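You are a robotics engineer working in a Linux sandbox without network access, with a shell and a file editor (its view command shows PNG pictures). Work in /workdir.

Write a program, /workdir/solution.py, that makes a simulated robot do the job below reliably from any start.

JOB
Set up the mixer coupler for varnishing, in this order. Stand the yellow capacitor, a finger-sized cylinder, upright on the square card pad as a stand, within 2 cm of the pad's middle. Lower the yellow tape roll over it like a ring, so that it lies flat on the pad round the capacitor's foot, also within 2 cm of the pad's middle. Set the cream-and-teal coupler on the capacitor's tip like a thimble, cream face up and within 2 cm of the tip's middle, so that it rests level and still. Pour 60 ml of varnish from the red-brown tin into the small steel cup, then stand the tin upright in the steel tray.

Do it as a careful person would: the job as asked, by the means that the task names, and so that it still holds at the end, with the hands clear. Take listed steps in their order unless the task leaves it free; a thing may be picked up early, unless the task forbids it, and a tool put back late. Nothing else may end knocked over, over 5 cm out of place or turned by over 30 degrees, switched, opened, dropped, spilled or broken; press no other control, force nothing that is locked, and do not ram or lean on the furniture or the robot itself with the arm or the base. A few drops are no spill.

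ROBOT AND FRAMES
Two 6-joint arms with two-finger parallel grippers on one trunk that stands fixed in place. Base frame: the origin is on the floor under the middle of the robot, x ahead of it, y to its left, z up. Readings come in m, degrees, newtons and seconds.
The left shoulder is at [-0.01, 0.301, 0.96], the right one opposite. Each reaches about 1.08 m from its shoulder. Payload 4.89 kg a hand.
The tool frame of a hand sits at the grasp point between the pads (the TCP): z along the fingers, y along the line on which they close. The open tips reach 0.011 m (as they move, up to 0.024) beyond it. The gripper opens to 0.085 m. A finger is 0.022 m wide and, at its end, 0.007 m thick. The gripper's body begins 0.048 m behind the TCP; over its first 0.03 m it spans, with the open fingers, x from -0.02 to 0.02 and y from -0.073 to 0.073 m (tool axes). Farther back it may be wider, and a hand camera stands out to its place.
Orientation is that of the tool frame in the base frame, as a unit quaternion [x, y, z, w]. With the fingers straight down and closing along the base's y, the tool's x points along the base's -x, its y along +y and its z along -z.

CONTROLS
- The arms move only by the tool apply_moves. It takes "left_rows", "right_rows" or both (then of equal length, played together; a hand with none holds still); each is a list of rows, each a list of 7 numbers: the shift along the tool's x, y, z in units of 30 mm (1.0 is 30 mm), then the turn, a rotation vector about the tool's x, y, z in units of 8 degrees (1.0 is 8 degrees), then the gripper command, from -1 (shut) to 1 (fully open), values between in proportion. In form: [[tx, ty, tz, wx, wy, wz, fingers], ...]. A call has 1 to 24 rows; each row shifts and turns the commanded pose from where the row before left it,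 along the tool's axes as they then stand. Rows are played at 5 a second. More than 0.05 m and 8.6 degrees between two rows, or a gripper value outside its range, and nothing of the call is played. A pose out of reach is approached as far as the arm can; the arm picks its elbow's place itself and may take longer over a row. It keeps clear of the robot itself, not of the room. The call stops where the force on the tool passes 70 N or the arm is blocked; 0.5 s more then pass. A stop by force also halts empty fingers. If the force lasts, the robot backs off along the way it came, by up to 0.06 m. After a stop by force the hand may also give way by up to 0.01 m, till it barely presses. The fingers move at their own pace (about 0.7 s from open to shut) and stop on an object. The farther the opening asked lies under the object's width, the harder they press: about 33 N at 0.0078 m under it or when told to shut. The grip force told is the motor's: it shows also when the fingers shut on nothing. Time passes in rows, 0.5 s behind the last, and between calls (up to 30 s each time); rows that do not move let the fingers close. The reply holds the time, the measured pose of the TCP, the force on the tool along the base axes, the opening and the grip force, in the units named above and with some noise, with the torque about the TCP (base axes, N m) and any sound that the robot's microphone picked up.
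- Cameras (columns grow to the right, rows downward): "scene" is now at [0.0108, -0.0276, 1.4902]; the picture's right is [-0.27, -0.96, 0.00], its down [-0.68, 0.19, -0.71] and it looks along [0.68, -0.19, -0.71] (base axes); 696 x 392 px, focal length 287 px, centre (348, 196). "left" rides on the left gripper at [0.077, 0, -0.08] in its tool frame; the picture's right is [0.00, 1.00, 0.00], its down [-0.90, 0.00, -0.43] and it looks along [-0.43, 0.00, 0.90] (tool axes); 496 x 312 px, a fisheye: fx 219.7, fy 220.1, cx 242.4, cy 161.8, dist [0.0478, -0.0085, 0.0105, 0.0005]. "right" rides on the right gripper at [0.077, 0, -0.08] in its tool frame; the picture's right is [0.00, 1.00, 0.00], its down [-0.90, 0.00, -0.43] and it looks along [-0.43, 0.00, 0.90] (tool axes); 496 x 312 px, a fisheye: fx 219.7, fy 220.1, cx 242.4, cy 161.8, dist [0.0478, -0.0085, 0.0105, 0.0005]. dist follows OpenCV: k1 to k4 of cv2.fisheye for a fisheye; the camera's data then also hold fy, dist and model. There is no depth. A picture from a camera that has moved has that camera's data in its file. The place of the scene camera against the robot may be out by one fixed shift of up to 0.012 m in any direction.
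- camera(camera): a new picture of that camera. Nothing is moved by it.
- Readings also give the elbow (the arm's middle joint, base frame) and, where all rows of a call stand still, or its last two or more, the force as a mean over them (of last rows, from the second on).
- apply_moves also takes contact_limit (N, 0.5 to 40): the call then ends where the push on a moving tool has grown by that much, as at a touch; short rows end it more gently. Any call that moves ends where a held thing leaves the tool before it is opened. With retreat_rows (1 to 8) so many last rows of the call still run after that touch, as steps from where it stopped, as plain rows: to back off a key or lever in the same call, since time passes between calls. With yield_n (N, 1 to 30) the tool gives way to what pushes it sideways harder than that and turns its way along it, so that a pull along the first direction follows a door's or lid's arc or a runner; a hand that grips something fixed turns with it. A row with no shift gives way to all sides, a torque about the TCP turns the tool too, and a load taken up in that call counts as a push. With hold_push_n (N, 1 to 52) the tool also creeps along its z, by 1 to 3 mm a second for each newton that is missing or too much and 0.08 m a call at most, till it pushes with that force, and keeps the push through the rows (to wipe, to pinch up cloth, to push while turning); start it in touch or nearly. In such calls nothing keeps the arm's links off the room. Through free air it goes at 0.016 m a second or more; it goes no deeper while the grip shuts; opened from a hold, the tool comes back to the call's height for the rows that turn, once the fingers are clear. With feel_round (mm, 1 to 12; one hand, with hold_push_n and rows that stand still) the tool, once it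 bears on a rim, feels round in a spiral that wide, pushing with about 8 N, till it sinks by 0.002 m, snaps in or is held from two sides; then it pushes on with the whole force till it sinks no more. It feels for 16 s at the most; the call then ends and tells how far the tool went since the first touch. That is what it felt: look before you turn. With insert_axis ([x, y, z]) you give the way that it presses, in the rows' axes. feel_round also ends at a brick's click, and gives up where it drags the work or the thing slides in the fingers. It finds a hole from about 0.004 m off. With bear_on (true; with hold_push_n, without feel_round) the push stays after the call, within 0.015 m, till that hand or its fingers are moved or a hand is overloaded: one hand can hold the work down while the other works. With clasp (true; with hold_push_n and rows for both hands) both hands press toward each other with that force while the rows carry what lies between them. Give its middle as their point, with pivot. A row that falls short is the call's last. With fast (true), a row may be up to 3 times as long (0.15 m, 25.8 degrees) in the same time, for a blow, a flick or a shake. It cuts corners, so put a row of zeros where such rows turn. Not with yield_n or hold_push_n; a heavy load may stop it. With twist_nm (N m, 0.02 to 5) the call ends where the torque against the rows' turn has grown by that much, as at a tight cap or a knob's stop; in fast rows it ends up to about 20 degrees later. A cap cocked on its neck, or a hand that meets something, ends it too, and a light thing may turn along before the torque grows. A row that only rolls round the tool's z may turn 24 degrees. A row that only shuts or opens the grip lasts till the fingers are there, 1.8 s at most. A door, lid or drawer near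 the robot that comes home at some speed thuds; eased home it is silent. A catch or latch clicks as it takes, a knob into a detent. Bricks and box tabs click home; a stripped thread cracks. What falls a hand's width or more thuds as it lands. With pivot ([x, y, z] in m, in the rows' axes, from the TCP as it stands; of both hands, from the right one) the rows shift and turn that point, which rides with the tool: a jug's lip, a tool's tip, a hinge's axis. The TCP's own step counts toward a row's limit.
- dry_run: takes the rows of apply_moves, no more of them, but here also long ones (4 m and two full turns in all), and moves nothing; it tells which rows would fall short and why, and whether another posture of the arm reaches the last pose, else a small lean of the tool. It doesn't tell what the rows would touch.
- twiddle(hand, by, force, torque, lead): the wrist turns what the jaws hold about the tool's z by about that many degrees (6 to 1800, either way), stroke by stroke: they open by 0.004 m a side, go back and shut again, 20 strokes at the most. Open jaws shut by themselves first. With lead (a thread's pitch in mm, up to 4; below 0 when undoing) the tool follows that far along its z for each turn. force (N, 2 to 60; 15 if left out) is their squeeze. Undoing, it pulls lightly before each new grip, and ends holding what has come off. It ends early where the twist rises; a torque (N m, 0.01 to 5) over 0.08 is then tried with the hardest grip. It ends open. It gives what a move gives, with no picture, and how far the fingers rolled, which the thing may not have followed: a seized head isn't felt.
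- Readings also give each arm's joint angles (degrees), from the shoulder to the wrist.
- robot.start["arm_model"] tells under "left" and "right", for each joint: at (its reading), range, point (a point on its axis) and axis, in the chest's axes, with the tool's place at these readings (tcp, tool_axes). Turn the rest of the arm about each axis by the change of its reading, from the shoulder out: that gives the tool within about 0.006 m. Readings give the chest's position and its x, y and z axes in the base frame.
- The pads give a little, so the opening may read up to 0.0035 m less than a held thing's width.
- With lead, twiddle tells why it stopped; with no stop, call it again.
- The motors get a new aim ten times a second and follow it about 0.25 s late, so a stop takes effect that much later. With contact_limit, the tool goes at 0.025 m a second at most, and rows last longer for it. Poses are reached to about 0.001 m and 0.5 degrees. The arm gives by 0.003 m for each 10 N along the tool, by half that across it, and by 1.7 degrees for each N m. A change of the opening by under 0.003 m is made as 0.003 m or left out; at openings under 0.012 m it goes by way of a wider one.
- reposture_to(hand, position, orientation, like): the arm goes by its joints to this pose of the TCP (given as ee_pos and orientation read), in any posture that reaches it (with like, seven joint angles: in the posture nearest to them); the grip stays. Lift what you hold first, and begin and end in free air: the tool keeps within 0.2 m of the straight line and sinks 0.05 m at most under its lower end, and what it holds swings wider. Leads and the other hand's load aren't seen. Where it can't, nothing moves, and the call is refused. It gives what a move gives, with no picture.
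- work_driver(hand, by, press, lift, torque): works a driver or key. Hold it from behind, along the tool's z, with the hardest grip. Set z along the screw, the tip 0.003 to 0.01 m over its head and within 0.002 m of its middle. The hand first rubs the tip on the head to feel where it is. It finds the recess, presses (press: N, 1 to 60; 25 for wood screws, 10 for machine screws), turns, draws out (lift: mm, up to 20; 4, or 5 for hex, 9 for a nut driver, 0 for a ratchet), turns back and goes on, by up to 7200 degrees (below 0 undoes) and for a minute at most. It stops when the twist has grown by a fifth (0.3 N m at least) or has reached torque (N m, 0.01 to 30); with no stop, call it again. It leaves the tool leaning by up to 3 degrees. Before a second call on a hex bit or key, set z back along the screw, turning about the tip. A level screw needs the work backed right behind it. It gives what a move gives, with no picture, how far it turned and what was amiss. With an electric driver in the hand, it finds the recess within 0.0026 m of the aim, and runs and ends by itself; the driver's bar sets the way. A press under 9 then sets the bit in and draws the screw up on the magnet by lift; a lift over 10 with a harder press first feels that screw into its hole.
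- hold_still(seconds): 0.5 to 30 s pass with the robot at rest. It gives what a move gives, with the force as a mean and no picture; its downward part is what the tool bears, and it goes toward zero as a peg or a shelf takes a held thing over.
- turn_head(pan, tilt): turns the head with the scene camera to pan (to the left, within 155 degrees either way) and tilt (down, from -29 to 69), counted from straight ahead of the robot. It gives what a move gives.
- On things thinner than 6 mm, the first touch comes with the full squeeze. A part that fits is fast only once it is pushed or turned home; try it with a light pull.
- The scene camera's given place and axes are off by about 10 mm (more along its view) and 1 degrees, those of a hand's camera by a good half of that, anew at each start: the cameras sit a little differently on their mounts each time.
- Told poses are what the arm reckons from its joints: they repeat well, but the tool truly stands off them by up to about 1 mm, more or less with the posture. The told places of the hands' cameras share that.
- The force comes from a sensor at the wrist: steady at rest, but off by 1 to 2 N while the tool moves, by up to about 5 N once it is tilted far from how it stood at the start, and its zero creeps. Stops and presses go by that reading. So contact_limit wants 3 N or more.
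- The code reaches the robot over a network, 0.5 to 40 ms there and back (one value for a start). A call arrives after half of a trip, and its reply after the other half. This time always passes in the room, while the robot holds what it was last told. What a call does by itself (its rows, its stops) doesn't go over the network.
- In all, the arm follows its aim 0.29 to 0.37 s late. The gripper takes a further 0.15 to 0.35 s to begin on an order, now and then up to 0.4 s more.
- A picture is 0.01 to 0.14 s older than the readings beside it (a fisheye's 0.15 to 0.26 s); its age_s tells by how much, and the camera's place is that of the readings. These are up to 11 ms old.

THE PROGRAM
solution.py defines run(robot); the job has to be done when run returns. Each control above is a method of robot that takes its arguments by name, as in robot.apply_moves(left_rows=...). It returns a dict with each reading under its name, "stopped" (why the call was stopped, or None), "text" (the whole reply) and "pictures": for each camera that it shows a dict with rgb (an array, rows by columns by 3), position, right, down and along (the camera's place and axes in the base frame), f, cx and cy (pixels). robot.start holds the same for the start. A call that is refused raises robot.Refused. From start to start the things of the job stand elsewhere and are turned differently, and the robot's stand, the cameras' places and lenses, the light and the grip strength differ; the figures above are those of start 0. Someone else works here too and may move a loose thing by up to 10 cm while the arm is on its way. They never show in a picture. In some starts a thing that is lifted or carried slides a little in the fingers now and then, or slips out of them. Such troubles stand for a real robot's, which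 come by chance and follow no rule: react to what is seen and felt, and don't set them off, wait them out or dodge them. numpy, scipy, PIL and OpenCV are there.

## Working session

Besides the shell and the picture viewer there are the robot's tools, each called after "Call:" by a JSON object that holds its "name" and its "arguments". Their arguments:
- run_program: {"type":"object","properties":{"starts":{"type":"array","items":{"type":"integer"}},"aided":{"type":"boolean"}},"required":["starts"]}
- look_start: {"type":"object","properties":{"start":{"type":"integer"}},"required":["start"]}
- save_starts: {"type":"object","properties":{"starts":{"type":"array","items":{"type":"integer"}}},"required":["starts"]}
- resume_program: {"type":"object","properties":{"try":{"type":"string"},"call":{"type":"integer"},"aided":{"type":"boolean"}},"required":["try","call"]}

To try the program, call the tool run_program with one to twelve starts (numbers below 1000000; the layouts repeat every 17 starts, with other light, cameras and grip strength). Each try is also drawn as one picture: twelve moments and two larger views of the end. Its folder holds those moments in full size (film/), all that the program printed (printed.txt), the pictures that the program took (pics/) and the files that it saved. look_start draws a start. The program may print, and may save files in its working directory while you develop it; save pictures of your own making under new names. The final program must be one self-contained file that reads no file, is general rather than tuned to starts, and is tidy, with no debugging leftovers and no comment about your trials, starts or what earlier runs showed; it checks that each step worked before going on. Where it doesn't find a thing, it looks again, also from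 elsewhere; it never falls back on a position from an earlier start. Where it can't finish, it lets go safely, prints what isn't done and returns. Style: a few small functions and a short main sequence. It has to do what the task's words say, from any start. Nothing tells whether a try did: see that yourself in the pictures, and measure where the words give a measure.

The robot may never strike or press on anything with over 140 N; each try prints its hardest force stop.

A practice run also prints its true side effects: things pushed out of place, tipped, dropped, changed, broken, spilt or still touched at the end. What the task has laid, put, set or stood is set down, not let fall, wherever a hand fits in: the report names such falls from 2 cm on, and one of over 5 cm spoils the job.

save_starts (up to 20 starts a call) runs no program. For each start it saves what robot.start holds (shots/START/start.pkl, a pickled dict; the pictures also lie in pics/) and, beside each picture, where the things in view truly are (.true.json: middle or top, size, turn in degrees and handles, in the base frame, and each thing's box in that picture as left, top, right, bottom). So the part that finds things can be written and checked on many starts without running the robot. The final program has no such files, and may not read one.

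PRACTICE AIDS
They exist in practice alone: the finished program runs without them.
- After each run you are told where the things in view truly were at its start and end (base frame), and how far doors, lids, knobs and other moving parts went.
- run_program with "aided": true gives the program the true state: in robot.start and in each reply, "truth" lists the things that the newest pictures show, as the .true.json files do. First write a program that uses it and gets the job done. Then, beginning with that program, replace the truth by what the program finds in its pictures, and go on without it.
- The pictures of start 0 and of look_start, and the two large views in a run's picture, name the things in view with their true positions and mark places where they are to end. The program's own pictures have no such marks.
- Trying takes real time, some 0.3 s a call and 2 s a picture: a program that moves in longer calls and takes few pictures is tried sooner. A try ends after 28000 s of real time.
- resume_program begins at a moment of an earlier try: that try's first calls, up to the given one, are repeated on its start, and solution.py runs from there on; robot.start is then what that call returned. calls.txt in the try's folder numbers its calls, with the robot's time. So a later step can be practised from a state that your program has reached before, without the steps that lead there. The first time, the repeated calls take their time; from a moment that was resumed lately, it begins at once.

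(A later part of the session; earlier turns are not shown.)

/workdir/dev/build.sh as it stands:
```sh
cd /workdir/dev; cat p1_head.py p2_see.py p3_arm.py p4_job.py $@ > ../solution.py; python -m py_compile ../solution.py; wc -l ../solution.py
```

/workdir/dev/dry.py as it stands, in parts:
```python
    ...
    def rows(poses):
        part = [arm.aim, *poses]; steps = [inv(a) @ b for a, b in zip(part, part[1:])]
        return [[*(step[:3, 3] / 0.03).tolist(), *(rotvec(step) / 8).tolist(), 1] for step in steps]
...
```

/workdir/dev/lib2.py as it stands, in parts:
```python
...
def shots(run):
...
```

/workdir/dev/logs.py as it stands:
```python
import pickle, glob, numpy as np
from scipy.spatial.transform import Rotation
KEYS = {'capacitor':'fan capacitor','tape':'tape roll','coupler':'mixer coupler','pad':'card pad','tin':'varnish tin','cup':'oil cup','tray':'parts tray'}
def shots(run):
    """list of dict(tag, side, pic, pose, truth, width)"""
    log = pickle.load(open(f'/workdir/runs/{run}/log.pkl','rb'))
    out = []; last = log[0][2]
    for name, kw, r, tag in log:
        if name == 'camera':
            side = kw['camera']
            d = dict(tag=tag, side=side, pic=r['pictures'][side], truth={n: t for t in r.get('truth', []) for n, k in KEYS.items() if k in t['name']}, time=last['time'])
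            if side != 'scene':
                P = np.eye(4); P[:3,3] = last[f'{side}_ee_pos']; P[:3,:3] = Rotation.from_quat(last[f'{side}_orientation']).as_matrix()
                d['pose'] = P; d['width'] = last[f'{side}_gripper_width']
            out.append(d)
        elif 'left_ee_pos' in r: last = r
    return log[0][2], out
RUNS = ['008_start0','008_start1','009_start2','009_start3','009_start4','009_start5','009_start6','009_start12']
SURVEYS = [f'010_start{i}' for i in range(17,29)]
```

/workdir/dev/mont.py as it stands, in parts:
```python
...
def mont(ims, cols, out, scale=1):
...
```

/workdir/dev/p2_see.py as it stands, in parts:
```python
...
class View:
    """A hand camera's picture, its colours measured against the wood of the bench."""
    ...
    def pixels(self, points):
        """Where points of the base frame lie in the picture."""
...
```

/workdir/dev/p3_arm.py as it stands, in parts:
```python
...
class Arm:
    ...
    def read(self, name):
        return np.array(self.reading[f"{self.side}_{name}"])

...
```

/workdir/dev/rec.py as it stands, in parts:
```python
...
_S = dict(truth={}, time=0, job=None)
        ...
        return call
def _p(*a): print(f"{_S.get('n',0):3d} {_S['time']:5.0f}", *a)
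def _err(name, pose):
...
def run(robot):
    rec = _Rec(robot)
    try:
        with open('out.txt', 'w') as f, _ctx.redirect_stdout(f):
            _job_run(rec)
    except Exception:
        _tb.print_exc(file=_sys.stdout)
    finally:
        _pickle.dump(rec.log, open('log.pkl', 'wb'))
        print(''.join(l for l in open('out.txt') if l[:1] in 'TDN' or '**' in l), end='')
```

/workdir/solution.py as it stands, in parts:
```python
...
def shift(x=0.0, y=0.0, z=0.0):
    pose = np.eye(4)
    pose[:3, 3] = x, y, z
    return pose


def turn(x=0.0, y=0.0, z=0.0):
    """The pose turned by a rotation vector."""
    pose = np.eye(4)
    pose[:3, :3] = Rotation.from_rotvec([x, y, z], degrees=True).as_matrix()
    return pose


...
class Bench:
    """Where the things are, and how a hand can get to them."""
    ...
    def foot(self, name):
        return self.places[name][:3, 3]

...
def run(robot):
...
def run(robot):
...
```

```bash
cd /workdir/runs/022_start43; ls -la . | head -12; cat printed.txt | tail; tail -22 out.txt | cut -c1-170; tail -5 calls.txt | cut -c1-250; grep -h "plan right cap" ../022_start46/out.txt
```

```text
total 1768
drwxr-xr-x   4 agent agent    4096 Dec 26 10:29 .
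drwxr-xr-x 103 agent agent    4096 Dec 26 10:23 ..
-rw-r--r--   1 agent agent    1953 Jan  1  1970 calls.txt
drwxr-xr-x   2 agent agent    4096 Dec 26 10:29 film
-rw-r--r--   1 agent agent 1732004 Jan  1  1970 film.png
-rw-r--r--   1 agent agent       0 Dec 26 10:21 out.txt
drwxr-xr-x   2 agent agent    4096 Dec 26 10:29 pics
-rw-r--r--   1 agent agent       0 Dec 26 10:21 printed.txt
-rw-r--r--   1 agent agent   55620 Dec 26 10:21 solution.py
94 154.7 s camera
95 156.8 s apply_moves
96 156.8 s camera
97 158.8 s apply_moves
98 158.9 s camera
 84   149 plan right capacitor capacitor [  0. 430.]
 89   157 plan right capacitor capacitor [  1.1 410. ]
 98   169 plan right capacitor pad [  1. 150.]
192   329 plan right capacitor capacitor [1.0e-01 5.1e+02]
201   345 plan right capacitor pad [  0.3 170. ]
```

```bash
cd /workdir/dev; python - <<'E'
s=open('rec.py').read()
s=s.replace("with open('out.txt', 'w') as f, _ctx.redirect_stdout(f):\n","with open('out.txt', 'w', buffering=1) as f, _ctx.redirect_stdout(f):\n            import faulthandler; faulthandler.enable(f)\n")
s=s.replace("""def _p(*a): print(f"{_S.get('n',0):3d} {_S['time']:5.0f}", *a)""","""import resource as _res, time as _time
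def _p(*a): print(f"{_S.get('n',0):3d} {_S['time']:5.0f}", *a, '' if '**' in str(a[0]) else f"[{_res.getrusage(_res.RUSAGE_SELF).ru_maxrss>>10}M {_time.process_time():.0f}s]")""")
open('rec.py','w').write(s)
E
sh build.sh rec.py; free -m; cat /sys/fs/cgroup/memory.max /sys/fs/cgroup/memory.peak 2>/dev/null; cat /sys/fs/cgroup/memory.events 2>/dev/null; ls ../runs/022_start43/pics | tail -4; du -sh ../runs; df -h /workdir | tail -1
```

```text
1119 ../solution.py
               total        used        free      shared  buff/cache   available
Mem:            3984         362        3367          13         487        3622
Swap:              0           0           0
116_right.json
116_right.png
118_right.json
118_right.png
5.8G	../runs
/dev/vda        252G  7.2G   74G   9% /
```

Call:
{"name": "run_program", "arguments": {"starts": [43], "aided": true}}

```text
start 43: the program ran to its end; ended at 633 s after 411 calls; force stops 0; side effects: none; picture: runs/023_start43/film.png
truly, at the start (base frame, m): 2.25 microfarad fan capacitor middle [0.83, -0.567, 0.786], turned -99.0 degrees; corrugated card pad middle [0.764, -0.267, 0.761], turned 82.0 degrees; insulating tape roll middle [0.676, -0.547, 0.769], turned -78.0 degrees; mixer coupler middle [0.603, -0.533, 0.773], turned 5.0 degrees; varnish tin middle [0.699, 0.091, 0.792], turned -171.0 degrees; steel oil cup middle [0.575, 0.082, 0.783], turned 173.0 degrees; steel parts tray middle [0.682, 0.338, 0.777], turned -121.0 degrees
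truly, at the end (base frame, m): 2.25 microfarad fan capacitor middle [0.764, -0.265, 0.789], turned -69.0 degrees; corrugated card pad middle [0.764, -0.267, 0.761], turned 82.0 degrees; insulating tape roll middle [0.763, -0.265, 0.772], turned 149.0 degrees; mixer coupler middle [0.762, -0.264, 0.828], turned 1.0 degrees; varnish tin middle [0.68, 0.34, 0.796], turned 162.0 degrees; steel oil cup middle [0.545, 0.11, 0.783], turned 176.0 degrees; steel parts tray middle [0.682, 0.338, 0.777], turned -121.0 degrees
truly, parts that move: stator shaft slides from 0 (shut) to 10 (open) mm: 0 at the start, 0 to 0 on the way, 0 at the end; blue motor shaft turns from 0 (shut) to 360 (open) degrees: -0 at the start, -0 to -0 on the way, -0 at the end; sound bar power key slides from 0 (shut) to 2 (open) mm: -0 at the start, -0 to -0 on the way, -0 at the end
 77   118 ** STOP stopped in row 15 (right hand): the held thing left the tool; the commanded pose is now the measured one 
Trouble: the right arm was stopped: stopped in row 15 (right hand): the held thing left the tool; the commanded pose is now the measured one
114   175 ** STOP stopped in row 9 (right hand): the held thing left the tool; the commanded pose is now the measured one 
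Trouble: the right arm was stopped: stopped in row 9 (right hand): the held thing left the tool; the commanded pose is now the measured one
216   336 ** MOVED cup [-20.  12.   0.] tilt 0 
Trouble: the varnish or the cup is not seen as expected
234   362 ** MOVED cup [ 3. -3.  0.] tilt 0 
254   386 ** MOVED cup [-12.  20.   0.] tilt 1 
Trouble: the varnish or the cup is not seen as expected
272   412 ** MOVED cup [ 1. -7.  0.] tilt 0 
Trouble: the cup is not where it was
Done.
```

```bash
cd /workdir/runs; sed -n '/plan.*tin cup/,$p' 023_start43/out.txt | cut -c1-132 | head -52; tail -2 023_start43/out.txt; grep -c . 022_start43/calls.txt; sed -n '22,98p' 022_start43/calls.txt | awk '{printf "%s:%s ", $1, substr($4,1,1)}'
```

```text
209   323 plan right tin cup [  0.7 140. ] [517M 24s]
213   330 gauge 6.4 room 344.8 share 0.31 tilt 1.6 keep 0.0 [517M 24s]
213   330 sight seek:cup<close_in:cup:tin cup moved 2.9 share 0.95 err [1, 0, -1] tilt 0 hand 0.34 err [4, -3, 25] tilt 0 [517M 24s]
215   333 gauge 292.5 room 350.7 share 0.28 tilt 0.2 keep 0.0 [517M 24s]
215   333 sight close_in:cup:tin<pour cup moved 1.8 share 0.97 err [-1, 0, -1] tilt 0 hand 0.42 err [2, -1, 29] tilt 0 [517M 24s]
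216   336 ** MOVED cup [-20.  12.   0.] tilt 0 
217   336 gauge 7.9 room 343.4 share 0.36 tilt 2.0 keep 0.0 [517M 25s]
217   336 sight close_in:cup:tin<pour cup moved nan share 0.00 err [19, -12, -1] tilt 0 hand 0.40 err [4, -4, 25] tilt 0 [517M 25s]
223   348 gauge 20.1 room 208.0 share 0.29 tilt 32.2 keep 0.0 [517M 25s]
223   348 sight measure<pour cup moved inf share 0.30 err [19, -12, -1] tilt 0 hand 0.31 err [-11, 8, 25] tilt 28 [517M 25s]
224   348 gauge 21.5 room 202.7 share 0.27 tilt 33.1 keep 0.0 [517M 25s]
224   348 sight measure<pour cup moved inf share 0.30 err [19, -12, -1] tilt 0 hand 0.31 err [-11, 8, 25] tilt 28 [517M 25s]
225   348 gauge 19.8 room 209.0 share 0.29 tilt 32.0 keep 0.0 [517M 26s]
225   348 sight measure<pour cup moved inf share 0.27 err [19, -12, -1] tilt 0 hand 0.30 err [-10, 8, 26] tilt 28 [517M 26s]
Trouble: the varnish or the cup is not seen as expected
232   358 plan right tin cup [  0.5 140. ] [517M 26s]
234   362 ** MOVED cup [ 3. -3.  0.] tilt 0 
236   363 gauge 17.2 room 334.0 share 0.31 tilt 4.3 keep 0.0 [517M 27s]
236   363 locate cup 1 0.35 err [1, 1, -1] tilt 0 [517M 27s]
236   363 sight seek:cup<close_in:cup:tin cup moved inf share 0.16 err [18, -11, -1] tilt 0 hand 0.28 err [7, -5, 25] tilt 4 [517M 2
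238   365 gauge 12.5 room 338.7 share 0.30 tilt 3.1 keep 0.0 [517M 27s]
238   365 locate cup 1 0.34 err [-1, 1, -1] tilt 0 [517M 27s]
238   365 sight seek:cup<close_in:cup:tin cup moved inf share 0.24 err [18, -11, -1] tilt 0 hand 0.33 err [6, -4, 25] tilt 3 [517M 2
240   367 gauge 14.0 room 337.2 share 0.32 tilt 3.5 keep 0.0 [517M 27s]
240   367 locate cup 1 0.46 err [0, 0, -1] tilt 0 [517M 27s]
240   367 sight seek:cup<close_in:cup:tin cup moved 21.2 share 0.18 err [0, 0, -1] tilt 0 hand 0.41 err [7, -4, 25] tilt 3 [517M 27s
240   367 plan right tin cup [  0.4 150. ] [517M 27s]
244   373 gauge 6.9 room 344.4 share 0.35 tilt 1.7 keep 0.0 [517M 28s]
244   373 sight seek:cup<close_in:cup:tin cup moved 0.9 share 0.91 err [0, 1, -1] tilt 0 hand 0.32 err [5, -2, 26] tilt 0 [517M 28s]
245   374 touch, left 62.9 [517M 28s]
246   374 gauge 5.3 room 345.9 share 0.32 tilt 1.3 keep 0.0 [517M 28s]
246   374 sight close_in:cup:tin<pour cup moved 0.4 share 0.93 err [0, 1, -1] tilt 0 hand 0.32 err [5, -2, 25] tilt 0 [517M 28s]
247   375 plan right tin cup [  0.8 120. ] [517M 28s]
251   379 gauge 3.2 room 348.0 share 0.33 tilt 0.8 keep 0.0 [517M 29s]
251   379 sight seek:cup<close_in:cup:tin cup moved 0.6 share 0.77 err [0, 1, -1] tilt 0 hand 0.36 err [2, -7, 32] tilt 0 [517M 29s]
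253   383 gauge 8.4 room 342.9 share 0.31 tilt 2.1 keep 0.0 [517M 29s]
253   383 sight close_in:cup:tin<pour cup moved 0.9 share 1.00 err [-1, 1, -1] tilt 0 hand 0.40 err [3, -6, 25] tilt 0 [517M 29s]
254   386 ** MOVED cup [-12.  20.   0.] tilt 1 
255   386 gauge 8.1 room 343.1 share 0.33 tilt 2.0 keep 0.0 [517M 30s]
255   386 sight close_in:cup:tin<pour cup moved nan share 0.00 err [11, -19, -1] tilt 1 hand 0.49 err [3, -5, 25] tilt 0 [517M 30s]
261   398 gauge 14.9 room 211.7 share 0.30 tilt 31.5 keep 0.0 [517M 30s]
261   398 sight measure<pour cup moved inf share 0.27 err [10, -19, -1] tilt 0 hand 0.33 err [-7, 13, 29] tilt 26 [517M 30s]
262   398 gauge 18.5 room 200.4 share 0.32 tilt 33.5 keep 0.0 [517M 30s]
262   398 sight measure<pour cup moved inf share 0.42 err [10, -19, -1] tilt 0 hand 0.34 err [-7, 13, 29] tilt 26 [517M 30s]
263   398 gauge 18.9 room 198.4 share 0.30 tilt 33.9 keep 0.0 [517M 30s]
263   398 sight measure<pour cup moved inf share 0.28 err [10, -19, -1] tilt 0 hand 0.32 err [-7, 13, 29] tilt 26 [517M 30s]
Trouble: the varnish or the cup is not seen as expected
270   407 plan right tin cup [  0.7 120. ] [517M 31s]
272   412 ** MOVED cup [ 1. -7.  0.] tilt 0 
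274   413 gauge 1.0 room 350.2 share 0.32 tilt 0.3 keep 0.0 [517M 31s]
274   413 locate cup 1 0.38 err [0, 2, -1] tilt 0 [517M 31s]
274   413 sight seek:cup<close_in:cup:tin cup moved inf share 0.19 err [10, -16, -1] tilt 0 hand 0.34 err [2, -4, 29] tilt 1 [517M 3
410   628 sight seek:coupler<check:coupler coupler moved 0.4 share 1.00 err [0, 0, 0] tilt 0  [517M 41s]
Done.
98
22:c 23:a 24:c 25:a 26:c 27:a 28:c 29:a 30:c 31:a 32:c 33:a 34:c 35:a 36:c 37:a 38:c 39:a 40:c 41:a 42:c 43:a 44:c 45:a 46:a 47:c 48:a 49:c 50:a 51:c 52:h 53:h 54:a 55:a 56:a 57:c 58:a 59:c 60:a 61:c 62:a 63:c 64:a 65:c 66:a 67:a 68:c 69:a 70:c 71:a 72:c 73:a 74:c 75:a 76:c 77:a 78:a 79:c 80:a 81:c 82:a 83:c 84:a 85:c 86:a 87:c 88:a 89:a 90:c 91:a 92:c 93:a 94:c 95:a 96:c 97:a 98:c 
```

```bash
cd /workdir/dev; sed -n '/plan.*tin tin/,/plan.*tin cup/p' ../runs/023_start43/out.txt | cut -c1-120 | head -12; python - <<'E'
import pickle, numpy as np
log=pickle.load(open('/workdir/runs/023_start43/log.pkl','rb'))
for j in list(range(208,218))+[231,232,233,234,235]+list(range(276,284)):
    n,kw,r,tag=log[j]; T={k:(t['centre'],t['tilt']) for t in r.get('truth',[]) for k in ('varnish tin',) if k in t['name']}
    if n!='camera': print(j,len(kw.get('right_rows',[])),tag[:22],r.get('time'),r.get('right_ee_pos'),r.get('right_gripper_width'),r.get('right_grip_force'),r.get('right_contact_force'),list(T.values()))
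E
sed -n '/^2[789][0-9] /p' ../runs/023_start43/out.txt | cut -c1-120 | tail -12; cat t_slide.py | head -20; python - <<'E'
import sys; sys.path.insert(0,'/workdir/dev')
from lib2 import *
S=shots('023_start43'); T=shots('022_start42'); k=[i for i,s in T.items() if 'seek:cup' in s.tag][0]
mont([S[213].pic['rgb'],S[223].pic['rgb'],T[k].pic['rgb']],3,'/workdir/pics/tip.png',0.8)
E
```

```text
191   292 plan right tin tin [1.0e-01 4.5e+02] [517M 23s]
193   296 sight seek:tin<close_in:tin:tin tin moved 3.3 share 0.95 err [-1, 1, 0] tilt 0  [517M 23s]
195   300 sight close_in:tin:tin<pick:tin tin moved 1.3 share 1.00 err [0, 0, 0] tilt 0  [517M 23s]
197   303 sight close_in:tin:tin<pick:tin tin moved 0.4 share 1.00 err [0, 0, 0] tilt 0  [517M 23s]
199   305 sight close_in:tin:tin<pick:tin tin moved 0.3 share 1.00 err [0, 0, 0] tilt 0  [517M 23s]
200   307 width 83.0 [517M 23s]
203   312 width 79.9 [517M 23s]
206   317 width 84.0 [517M 23s]
209   323 width 79.9 [517M 23s]
209   323 plan right tin cup [  0.7 140. ] [517M 24s]
312   474 plan right tin tin [2.0e-01 4.8e+02] [517M 35s]
315   484 sight seek:tin<close_in:tin:tin tin moved 4.8 share 1.00 err [-1, 0, 0] tilt 0  [517M 35s]
208 8 find_flats<pick:tin 320.9 [0.6991, 0.0907, 0.8031] 0.0853 0.0 [-0.5, -0.6, 0.2] [([0.699, 0.091, 0.792], 0)]
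209 1 find_flats<pick:tin 322.9 [0.6991, 0.0906, 0.803] 0.0799 32.9 [-0.3, -0.8, 0.1] [([0.699, 0.091, 0.792], 0)]
210 3 travel<close_in:cup:ti 324.9 [0.6992, 0.0908, 0.834] 0.0799 22.7 [-0.4, -0.4, 0.7] [([0.7, 0.094, 0.792], 0)]
211 16 travel<close_in:cup:ti 328.7 [0.6932, -0.0202, 0.8342] 0.0799 32.6 [-0.5, -0.5, -0.2] [([0.691, -0.018, 0.793], 0)]
212 1 travel<close_in:cup:ti 329.5 [0.6932, -0.0202, 0.8342] 0.0799 32.7 [-0.1, -0.6, -0.5] [([0.691, -0.018, 0.793], 0)]
214 13 close_in:cup:tin<pour 332.9 [0.6586, 0.0117, 0.877] 0.0799 31.8 [0.1, -1.1, -1.5] [([0.656, 0.014, 0.835], 0)]
216 12 close_in:cup:tin<pour 336.2 [0.6155, 0.0477, 0.8617] 0.0799 32.4 [-0.1, -1.1, -1.3] [([0.613, 0.05, 0.82], 0)]
231 0 recover 356.7 [0.6166, 0.0486, 0.862] 0.0799 32.2 [-0.4, -1.0, -1.2] [([0.614, 0.051, 0.82], 0)]
232 3 recover 357.9 [0.616, 0.0483, 0.9094] 0.0799 32.1 [-0.4, -1.0, -1.3] [([0.613, 0.051, 0.868], 0)]
233 3 travel<close_in:cup:ti 359.9 [0.6175, 0.0474, 0.8757] 0.0799 32.7 [2.0, -1.8, 5.5] [([0.613, 0.051, 0.834], 5)]
234 8 travel<close_in:cup:ti 362.1 [0.6906, -0.0155, 0.8707] 0.0799 32.3 [-0.6, -1.0, -1.4] [([0.685, -0.011, 0.83], 8)]
235 2 travel<close_in:cup:ti 363.2 [0.6921, -0.0162, 0.8365] 0.0799 32.4 [-2.0, 0.3, 8.1] [([0.688, -0.013, 0.795], 4)]
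277 7 seek:cup<close_in:cup: 416.8 [0.5921, -0.0798, 0.883] 0.0799 32.6 [-0.3, -0.6, -1.5] [([0.59, -0.076, 0.841], 1)]
279 0 recover 418.5 [0.5921, -0.0797, 0.8829] 0.0799 32.4 [-0.4, -0.3, -1.4] [([0.59, -0.076, 0.841], 1)]
280 0 recover 420.0 [0.5921, -0.0797, 0.8829] 0.0799 32.0 [-0.4, -0.5, -1.0] [([0.59, -0.076, 0.841], 1)]
281 2 recover 421.0 [0.592, -0.0795, 0.9088] 0.0799 32.2 [-0.3, -0.6, -1.6] [([0.59, -0.076, 0.867], 1)]
282 7 travel<put_back 423.6 [0.5922, -0.079, 0.8347] 0.0799 32.5 [-2.2, 1.1, 6.4] [([0.59, -0.076, 0.793], 0)]
283 18 travel<put_back 427.8 [0.7564, -0.0639, 0.8345] 0.0799 32.1 [-1.1, -2.7, 4.1] [([0.756, -0.06, 0.792], 0)]
270   407 plan right tin cup [  0.7 120. ] [517M 31s]
272   412 ** MOVED cup [ 1. -7.  0.] tilt 0 
274   413 gauge 1.0 room 350.2 share 0.32 tilt 0.3 keep 0.0 [517M 31s]
274   413 locate cup 1 0.38 err [0, 2, -1] tilt 0 [517M 31s]
274   413 sight seek:cup<close_in:cup:tin cup moved inf share 0.19 err [10, -16, -1] tilt 0 hand 0.34 err [2, -4, 29] ti
276   414 gauge 6.0 room 345.3 share 0.29 tilt 1.5 keep 0.0 [517M 31s]
276   414 sight seek:cup<close_in:cup:tin cup moved inf share 0.32 err [10, -16, -1] tilt 0 hand 0.38 err [3, -5, 27] ti
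278   417 gauge 11.1 room 340.1 share 0.27 tilt 2.8 keep 0.0 [517M 32s]
278   417 locate cup 1 0.34 err [0, -1, -1] tilt 0 [517M 32s]
278   417 sight seek:cup<close_in:cup:tin cup moved inf share 0.19 err [10, -16, -1] tilt 0 hand 0.36 err [4, -6, 25] ti
286   434 touch, left 40.8 [517M 32s]
from lib2 import *
for run in sys.argv[1:]:
    log = pickle.load(open(f'/workdir/runs/{run}/log.pkl','rb')); o=[]; ref=None
    for i,(name,kw,r,tag) in enumerate(log):
        if 'dev' not in r or 'left_ee_pos' not in r: continue
        held=[(s,a[1]) for s,a in r['dev']['arms'].items() if a[1] and r[s+'_grip_force']>10]
        if not held: ref=None; continue
        s,n=held[0]; t=[t for t in r.get('truth',[]) if KEYS[n] in t['name']]
        if not t or r[s+'_gripper_width']<.02: continue
        P=shift(*r[s+'_ee_pos']); P[:3,:3]=Rotation.from_quat(r[s+'_orientation']).as_matrix()
        c=apply(inv(P),t[0]['centre'])
        if ref is None: ref=c; t0=r['time']; o.append(f'/{n[:3]} {r[s+"_grip_force"]:.0f}N'); c0=apply(r['dev']['arms'][s][2],KINDS[n].height/2*UP); ref = c0 if norm(c-c0)>.004 else c
        if norm(c-ref)>.002: o.append(f"{r['time']-t0:.0f}s:{norm(c-ref)*1000:.0f}mm,{t[0]['tilt']}d"); ref=c
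    print(run,' '.join(o))
```

View /workdir/pics/tip.png

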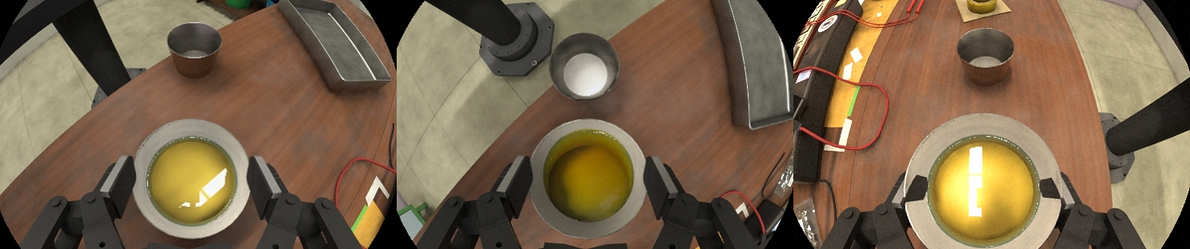

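```bash
cd /workdir/dev; for d in ../runs/022_start4[1-6]; do echo $d $(stat -c %y $d/solution.py | cut -c12-19) $(stat -c %y $d/film | cut -c12-19); done; cat ../runs/022_start43/pics/118_right.json | tr -d ' \n'; echo; cat > replay.py <<'E'
from lib2 import *
import json, faulthandler
from PIL import Image
faulthandler.dump_traceback_later(150, exit=True)
class Fake:
    Refused = type('Refused', (Exception,), {})
    def __init__(s):
        s.start = pickle.load(open('/workdir/runs/023_start43/log.pkl','rb'))[0][2]; s.r = dict(s.start); s.r['stopped']=None; s.n = 0
        s.pics = sorted(p for p in glob.glob('/workdir/runs/022_start43/pics/*.png') if not os.path.basename(p).startswith('000'))
        s.calls = [l.split()[3] for l in open('/workdir/runs/022_start43/calls.txt')]
    def step(s, name):
        s.n += 1
        if s.n > len(s.calls): print('past the end', name); sys.exit()
        if s.calls[s.n-1] != name: print('diverged at', s.n, name); sys.exit()
    def apply_moves(s, contact_limit=None, **kw):
        s.step('apply_moves'); (k, rows), = kw.items(); side = k[:-5]; r = s.r = dict(s.r); r['stopped'] = None
        P = shift(*r[side+'_ee_pos']); P[:3,:3] = Rotation.from_quat(r[side+'_orientation']).as_matrix()
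        for row in rows: P = P @ shift(*np.multiply(row[:3], .03)) @ turn(*np.multiply(row[3:6], 8))
        r[side+'_ee_pos'], r[side+'_orientation'] = P[:3,3], Rotation.from_matrix(P[:3,:3]).as_quat()
        r[side+'_gripper_width'] = .085 if rows[0][6] > 0 else .0266
        if s.n == 51: r['stopped'] = 'left'; r[side+'_gripper_width'] = 0
        return r
    def hold_still(s, seconds): s.step('hold_still'); return s.r
    def camera(s, camera):
        s.step('camera'); p = s.pics.pop(0); d = json.load(open(p[:-3]+'json')); d['rgb'] = np.array(Image.open(p))[..., :3]
        return dict(pictures={camera: d})
f = Fake(); print(len(f.pics), f.calls.count('camera'), [os.path.basename(p) for p in f.pics[:3]])
old = Bench.sight
def sight(b, v, n):
    t = time.time(); r = old(b, v, n); print(f.n, n, round(r*1000, 1), b.foot(n).round(3), '%.1fs' % (time.time()-t)); return r
Bench.sight = sight
run(f)
E
python replay.py 2>&1 | tail -32 | cut -c1-150
```

```text
../runs/022_start41 10:23:20 10:47:18
../runs/022_start42 10:20:32 10:45:06
../runs/022_start43 10:21:45 10:29:47
../runs/022_start44 10:21:48 10:44:49
../runs/022_start45 10:21:50 10:46:28
../runs/022_start46 10:23:26 10:51:11
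{"position":[0.5533,-0.5618,1.1008],"right":[0.4957,0.8685,0.0005],"down":[0.7842,-0.4478,0.4295],"along":[0.3731,-0.2125,-0.9031],"f":219.7,"cx":242.4,"cy":161.8,"fy":220.1,"dist":[0.0478,-0.0085,0.0105,0.0005],"model":"fisheye","age_s":0.186}
44 44 ['003_left.png', '006_left.png', '008_left.png']
24 capacitor 1.1 [ 0.828 -0.568  0.76 ] 0.0s
26 capacitor 4.0 [ 0.832 -0.567  0.76 ] 0.0s
28 capacitor 1.8 [ 0.832 -0.569  0.76 ] 0.0s
30 capacitor 6.1 [ 0.827 -0.567  0.76 ] 0.0s
32 capacitor 2.1 [ 0.825 -0.568  0.76 ] 0.0s
34 capacitor 1.2 [ 0.825 -0.568  0.76 ] 0.0s
36 capacitor 6.7 [ 0.829 -0.563  0.76 ] 0.0s
38 capacitor 1.8 [ 0.828 -0.564  0.76 ] 0.0s
40 capacitor 1.4 [ 0.828 -0.563  0.76 ] 0.0s
42 capacitor 0.2 [ 0.829 -0.566  0.76 ] 0.0s
44 capacitor inf [ 0.829 -0.566  0.76 ] 0.2s
47 capacitor inf [ 0.829 -0.566  0.76 ] 0.2s
49 capacitor inf [ 0.829 -0.566  0.76 ] 0.2s
51 capacitor inf [ 0.829 -0.566  0.76 ] 0.2s
Trouble: the capacitor is not where it was
past the end apply_moves
```

```bash
cd /workdir/dev; (dmesg 2>/dev/null | grep -i -m3 "killed\|oom"); cat > t_43.py <<'E'
from lib2 import *
import json
from PIL import Image
def load():
    V=[]
    for p in sorted(glob.glob('/workdir/runs/022_start43/pics/*.png')):
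        if os.path.basename(p).startswith('000'): continue
        d=json.load(open(p[:-3]+'json')); d['rgb']=np.array(Image.open(p))[...,:3]; V.append((os.path.basename(p),d))
    return V
if __name__=='__main__':
    c=np.array([.922,-.539,.786]); ims=[]
    for n,d in load()[20:]:
        v=View(d,np.eye(4)); q=np.int32(v.pixels(c)); h=40
        if 10<q[0]<486 and 10<q[1]<302:
            im=cv2.copyMakeBorder(d['rgb'],h,h,h,h,0)[q[1]:q[1]+2*h,q[0]:q[0]+2*h]; y=cv2.copyMakeBorder(np.uint8(255*v.colours['yellow']),h,h,h,h,0)[q[1]:q[1]+2*h,q[0]:q[0]+2*h]
            ims.append(cv2.resize(np.vstack([im,np.dstack([y]*3)]),None,fx=2,fy=2)); print(n,end=' ')
    mont(ims[:8],8,'/workdir/pics/tip.png')
E
python t_43.py
```

```text
053_right.png 057_right.png 059_right.png 062_right.png 070_left.png 072_left.png 083_right.png 085_right.png 087_right.png 090_right.png 092_right.png 096_left.png 099_left.png 103_left.png 109_right.png 111_right.png 114_right.png 116_right.png 118_right.png 
```

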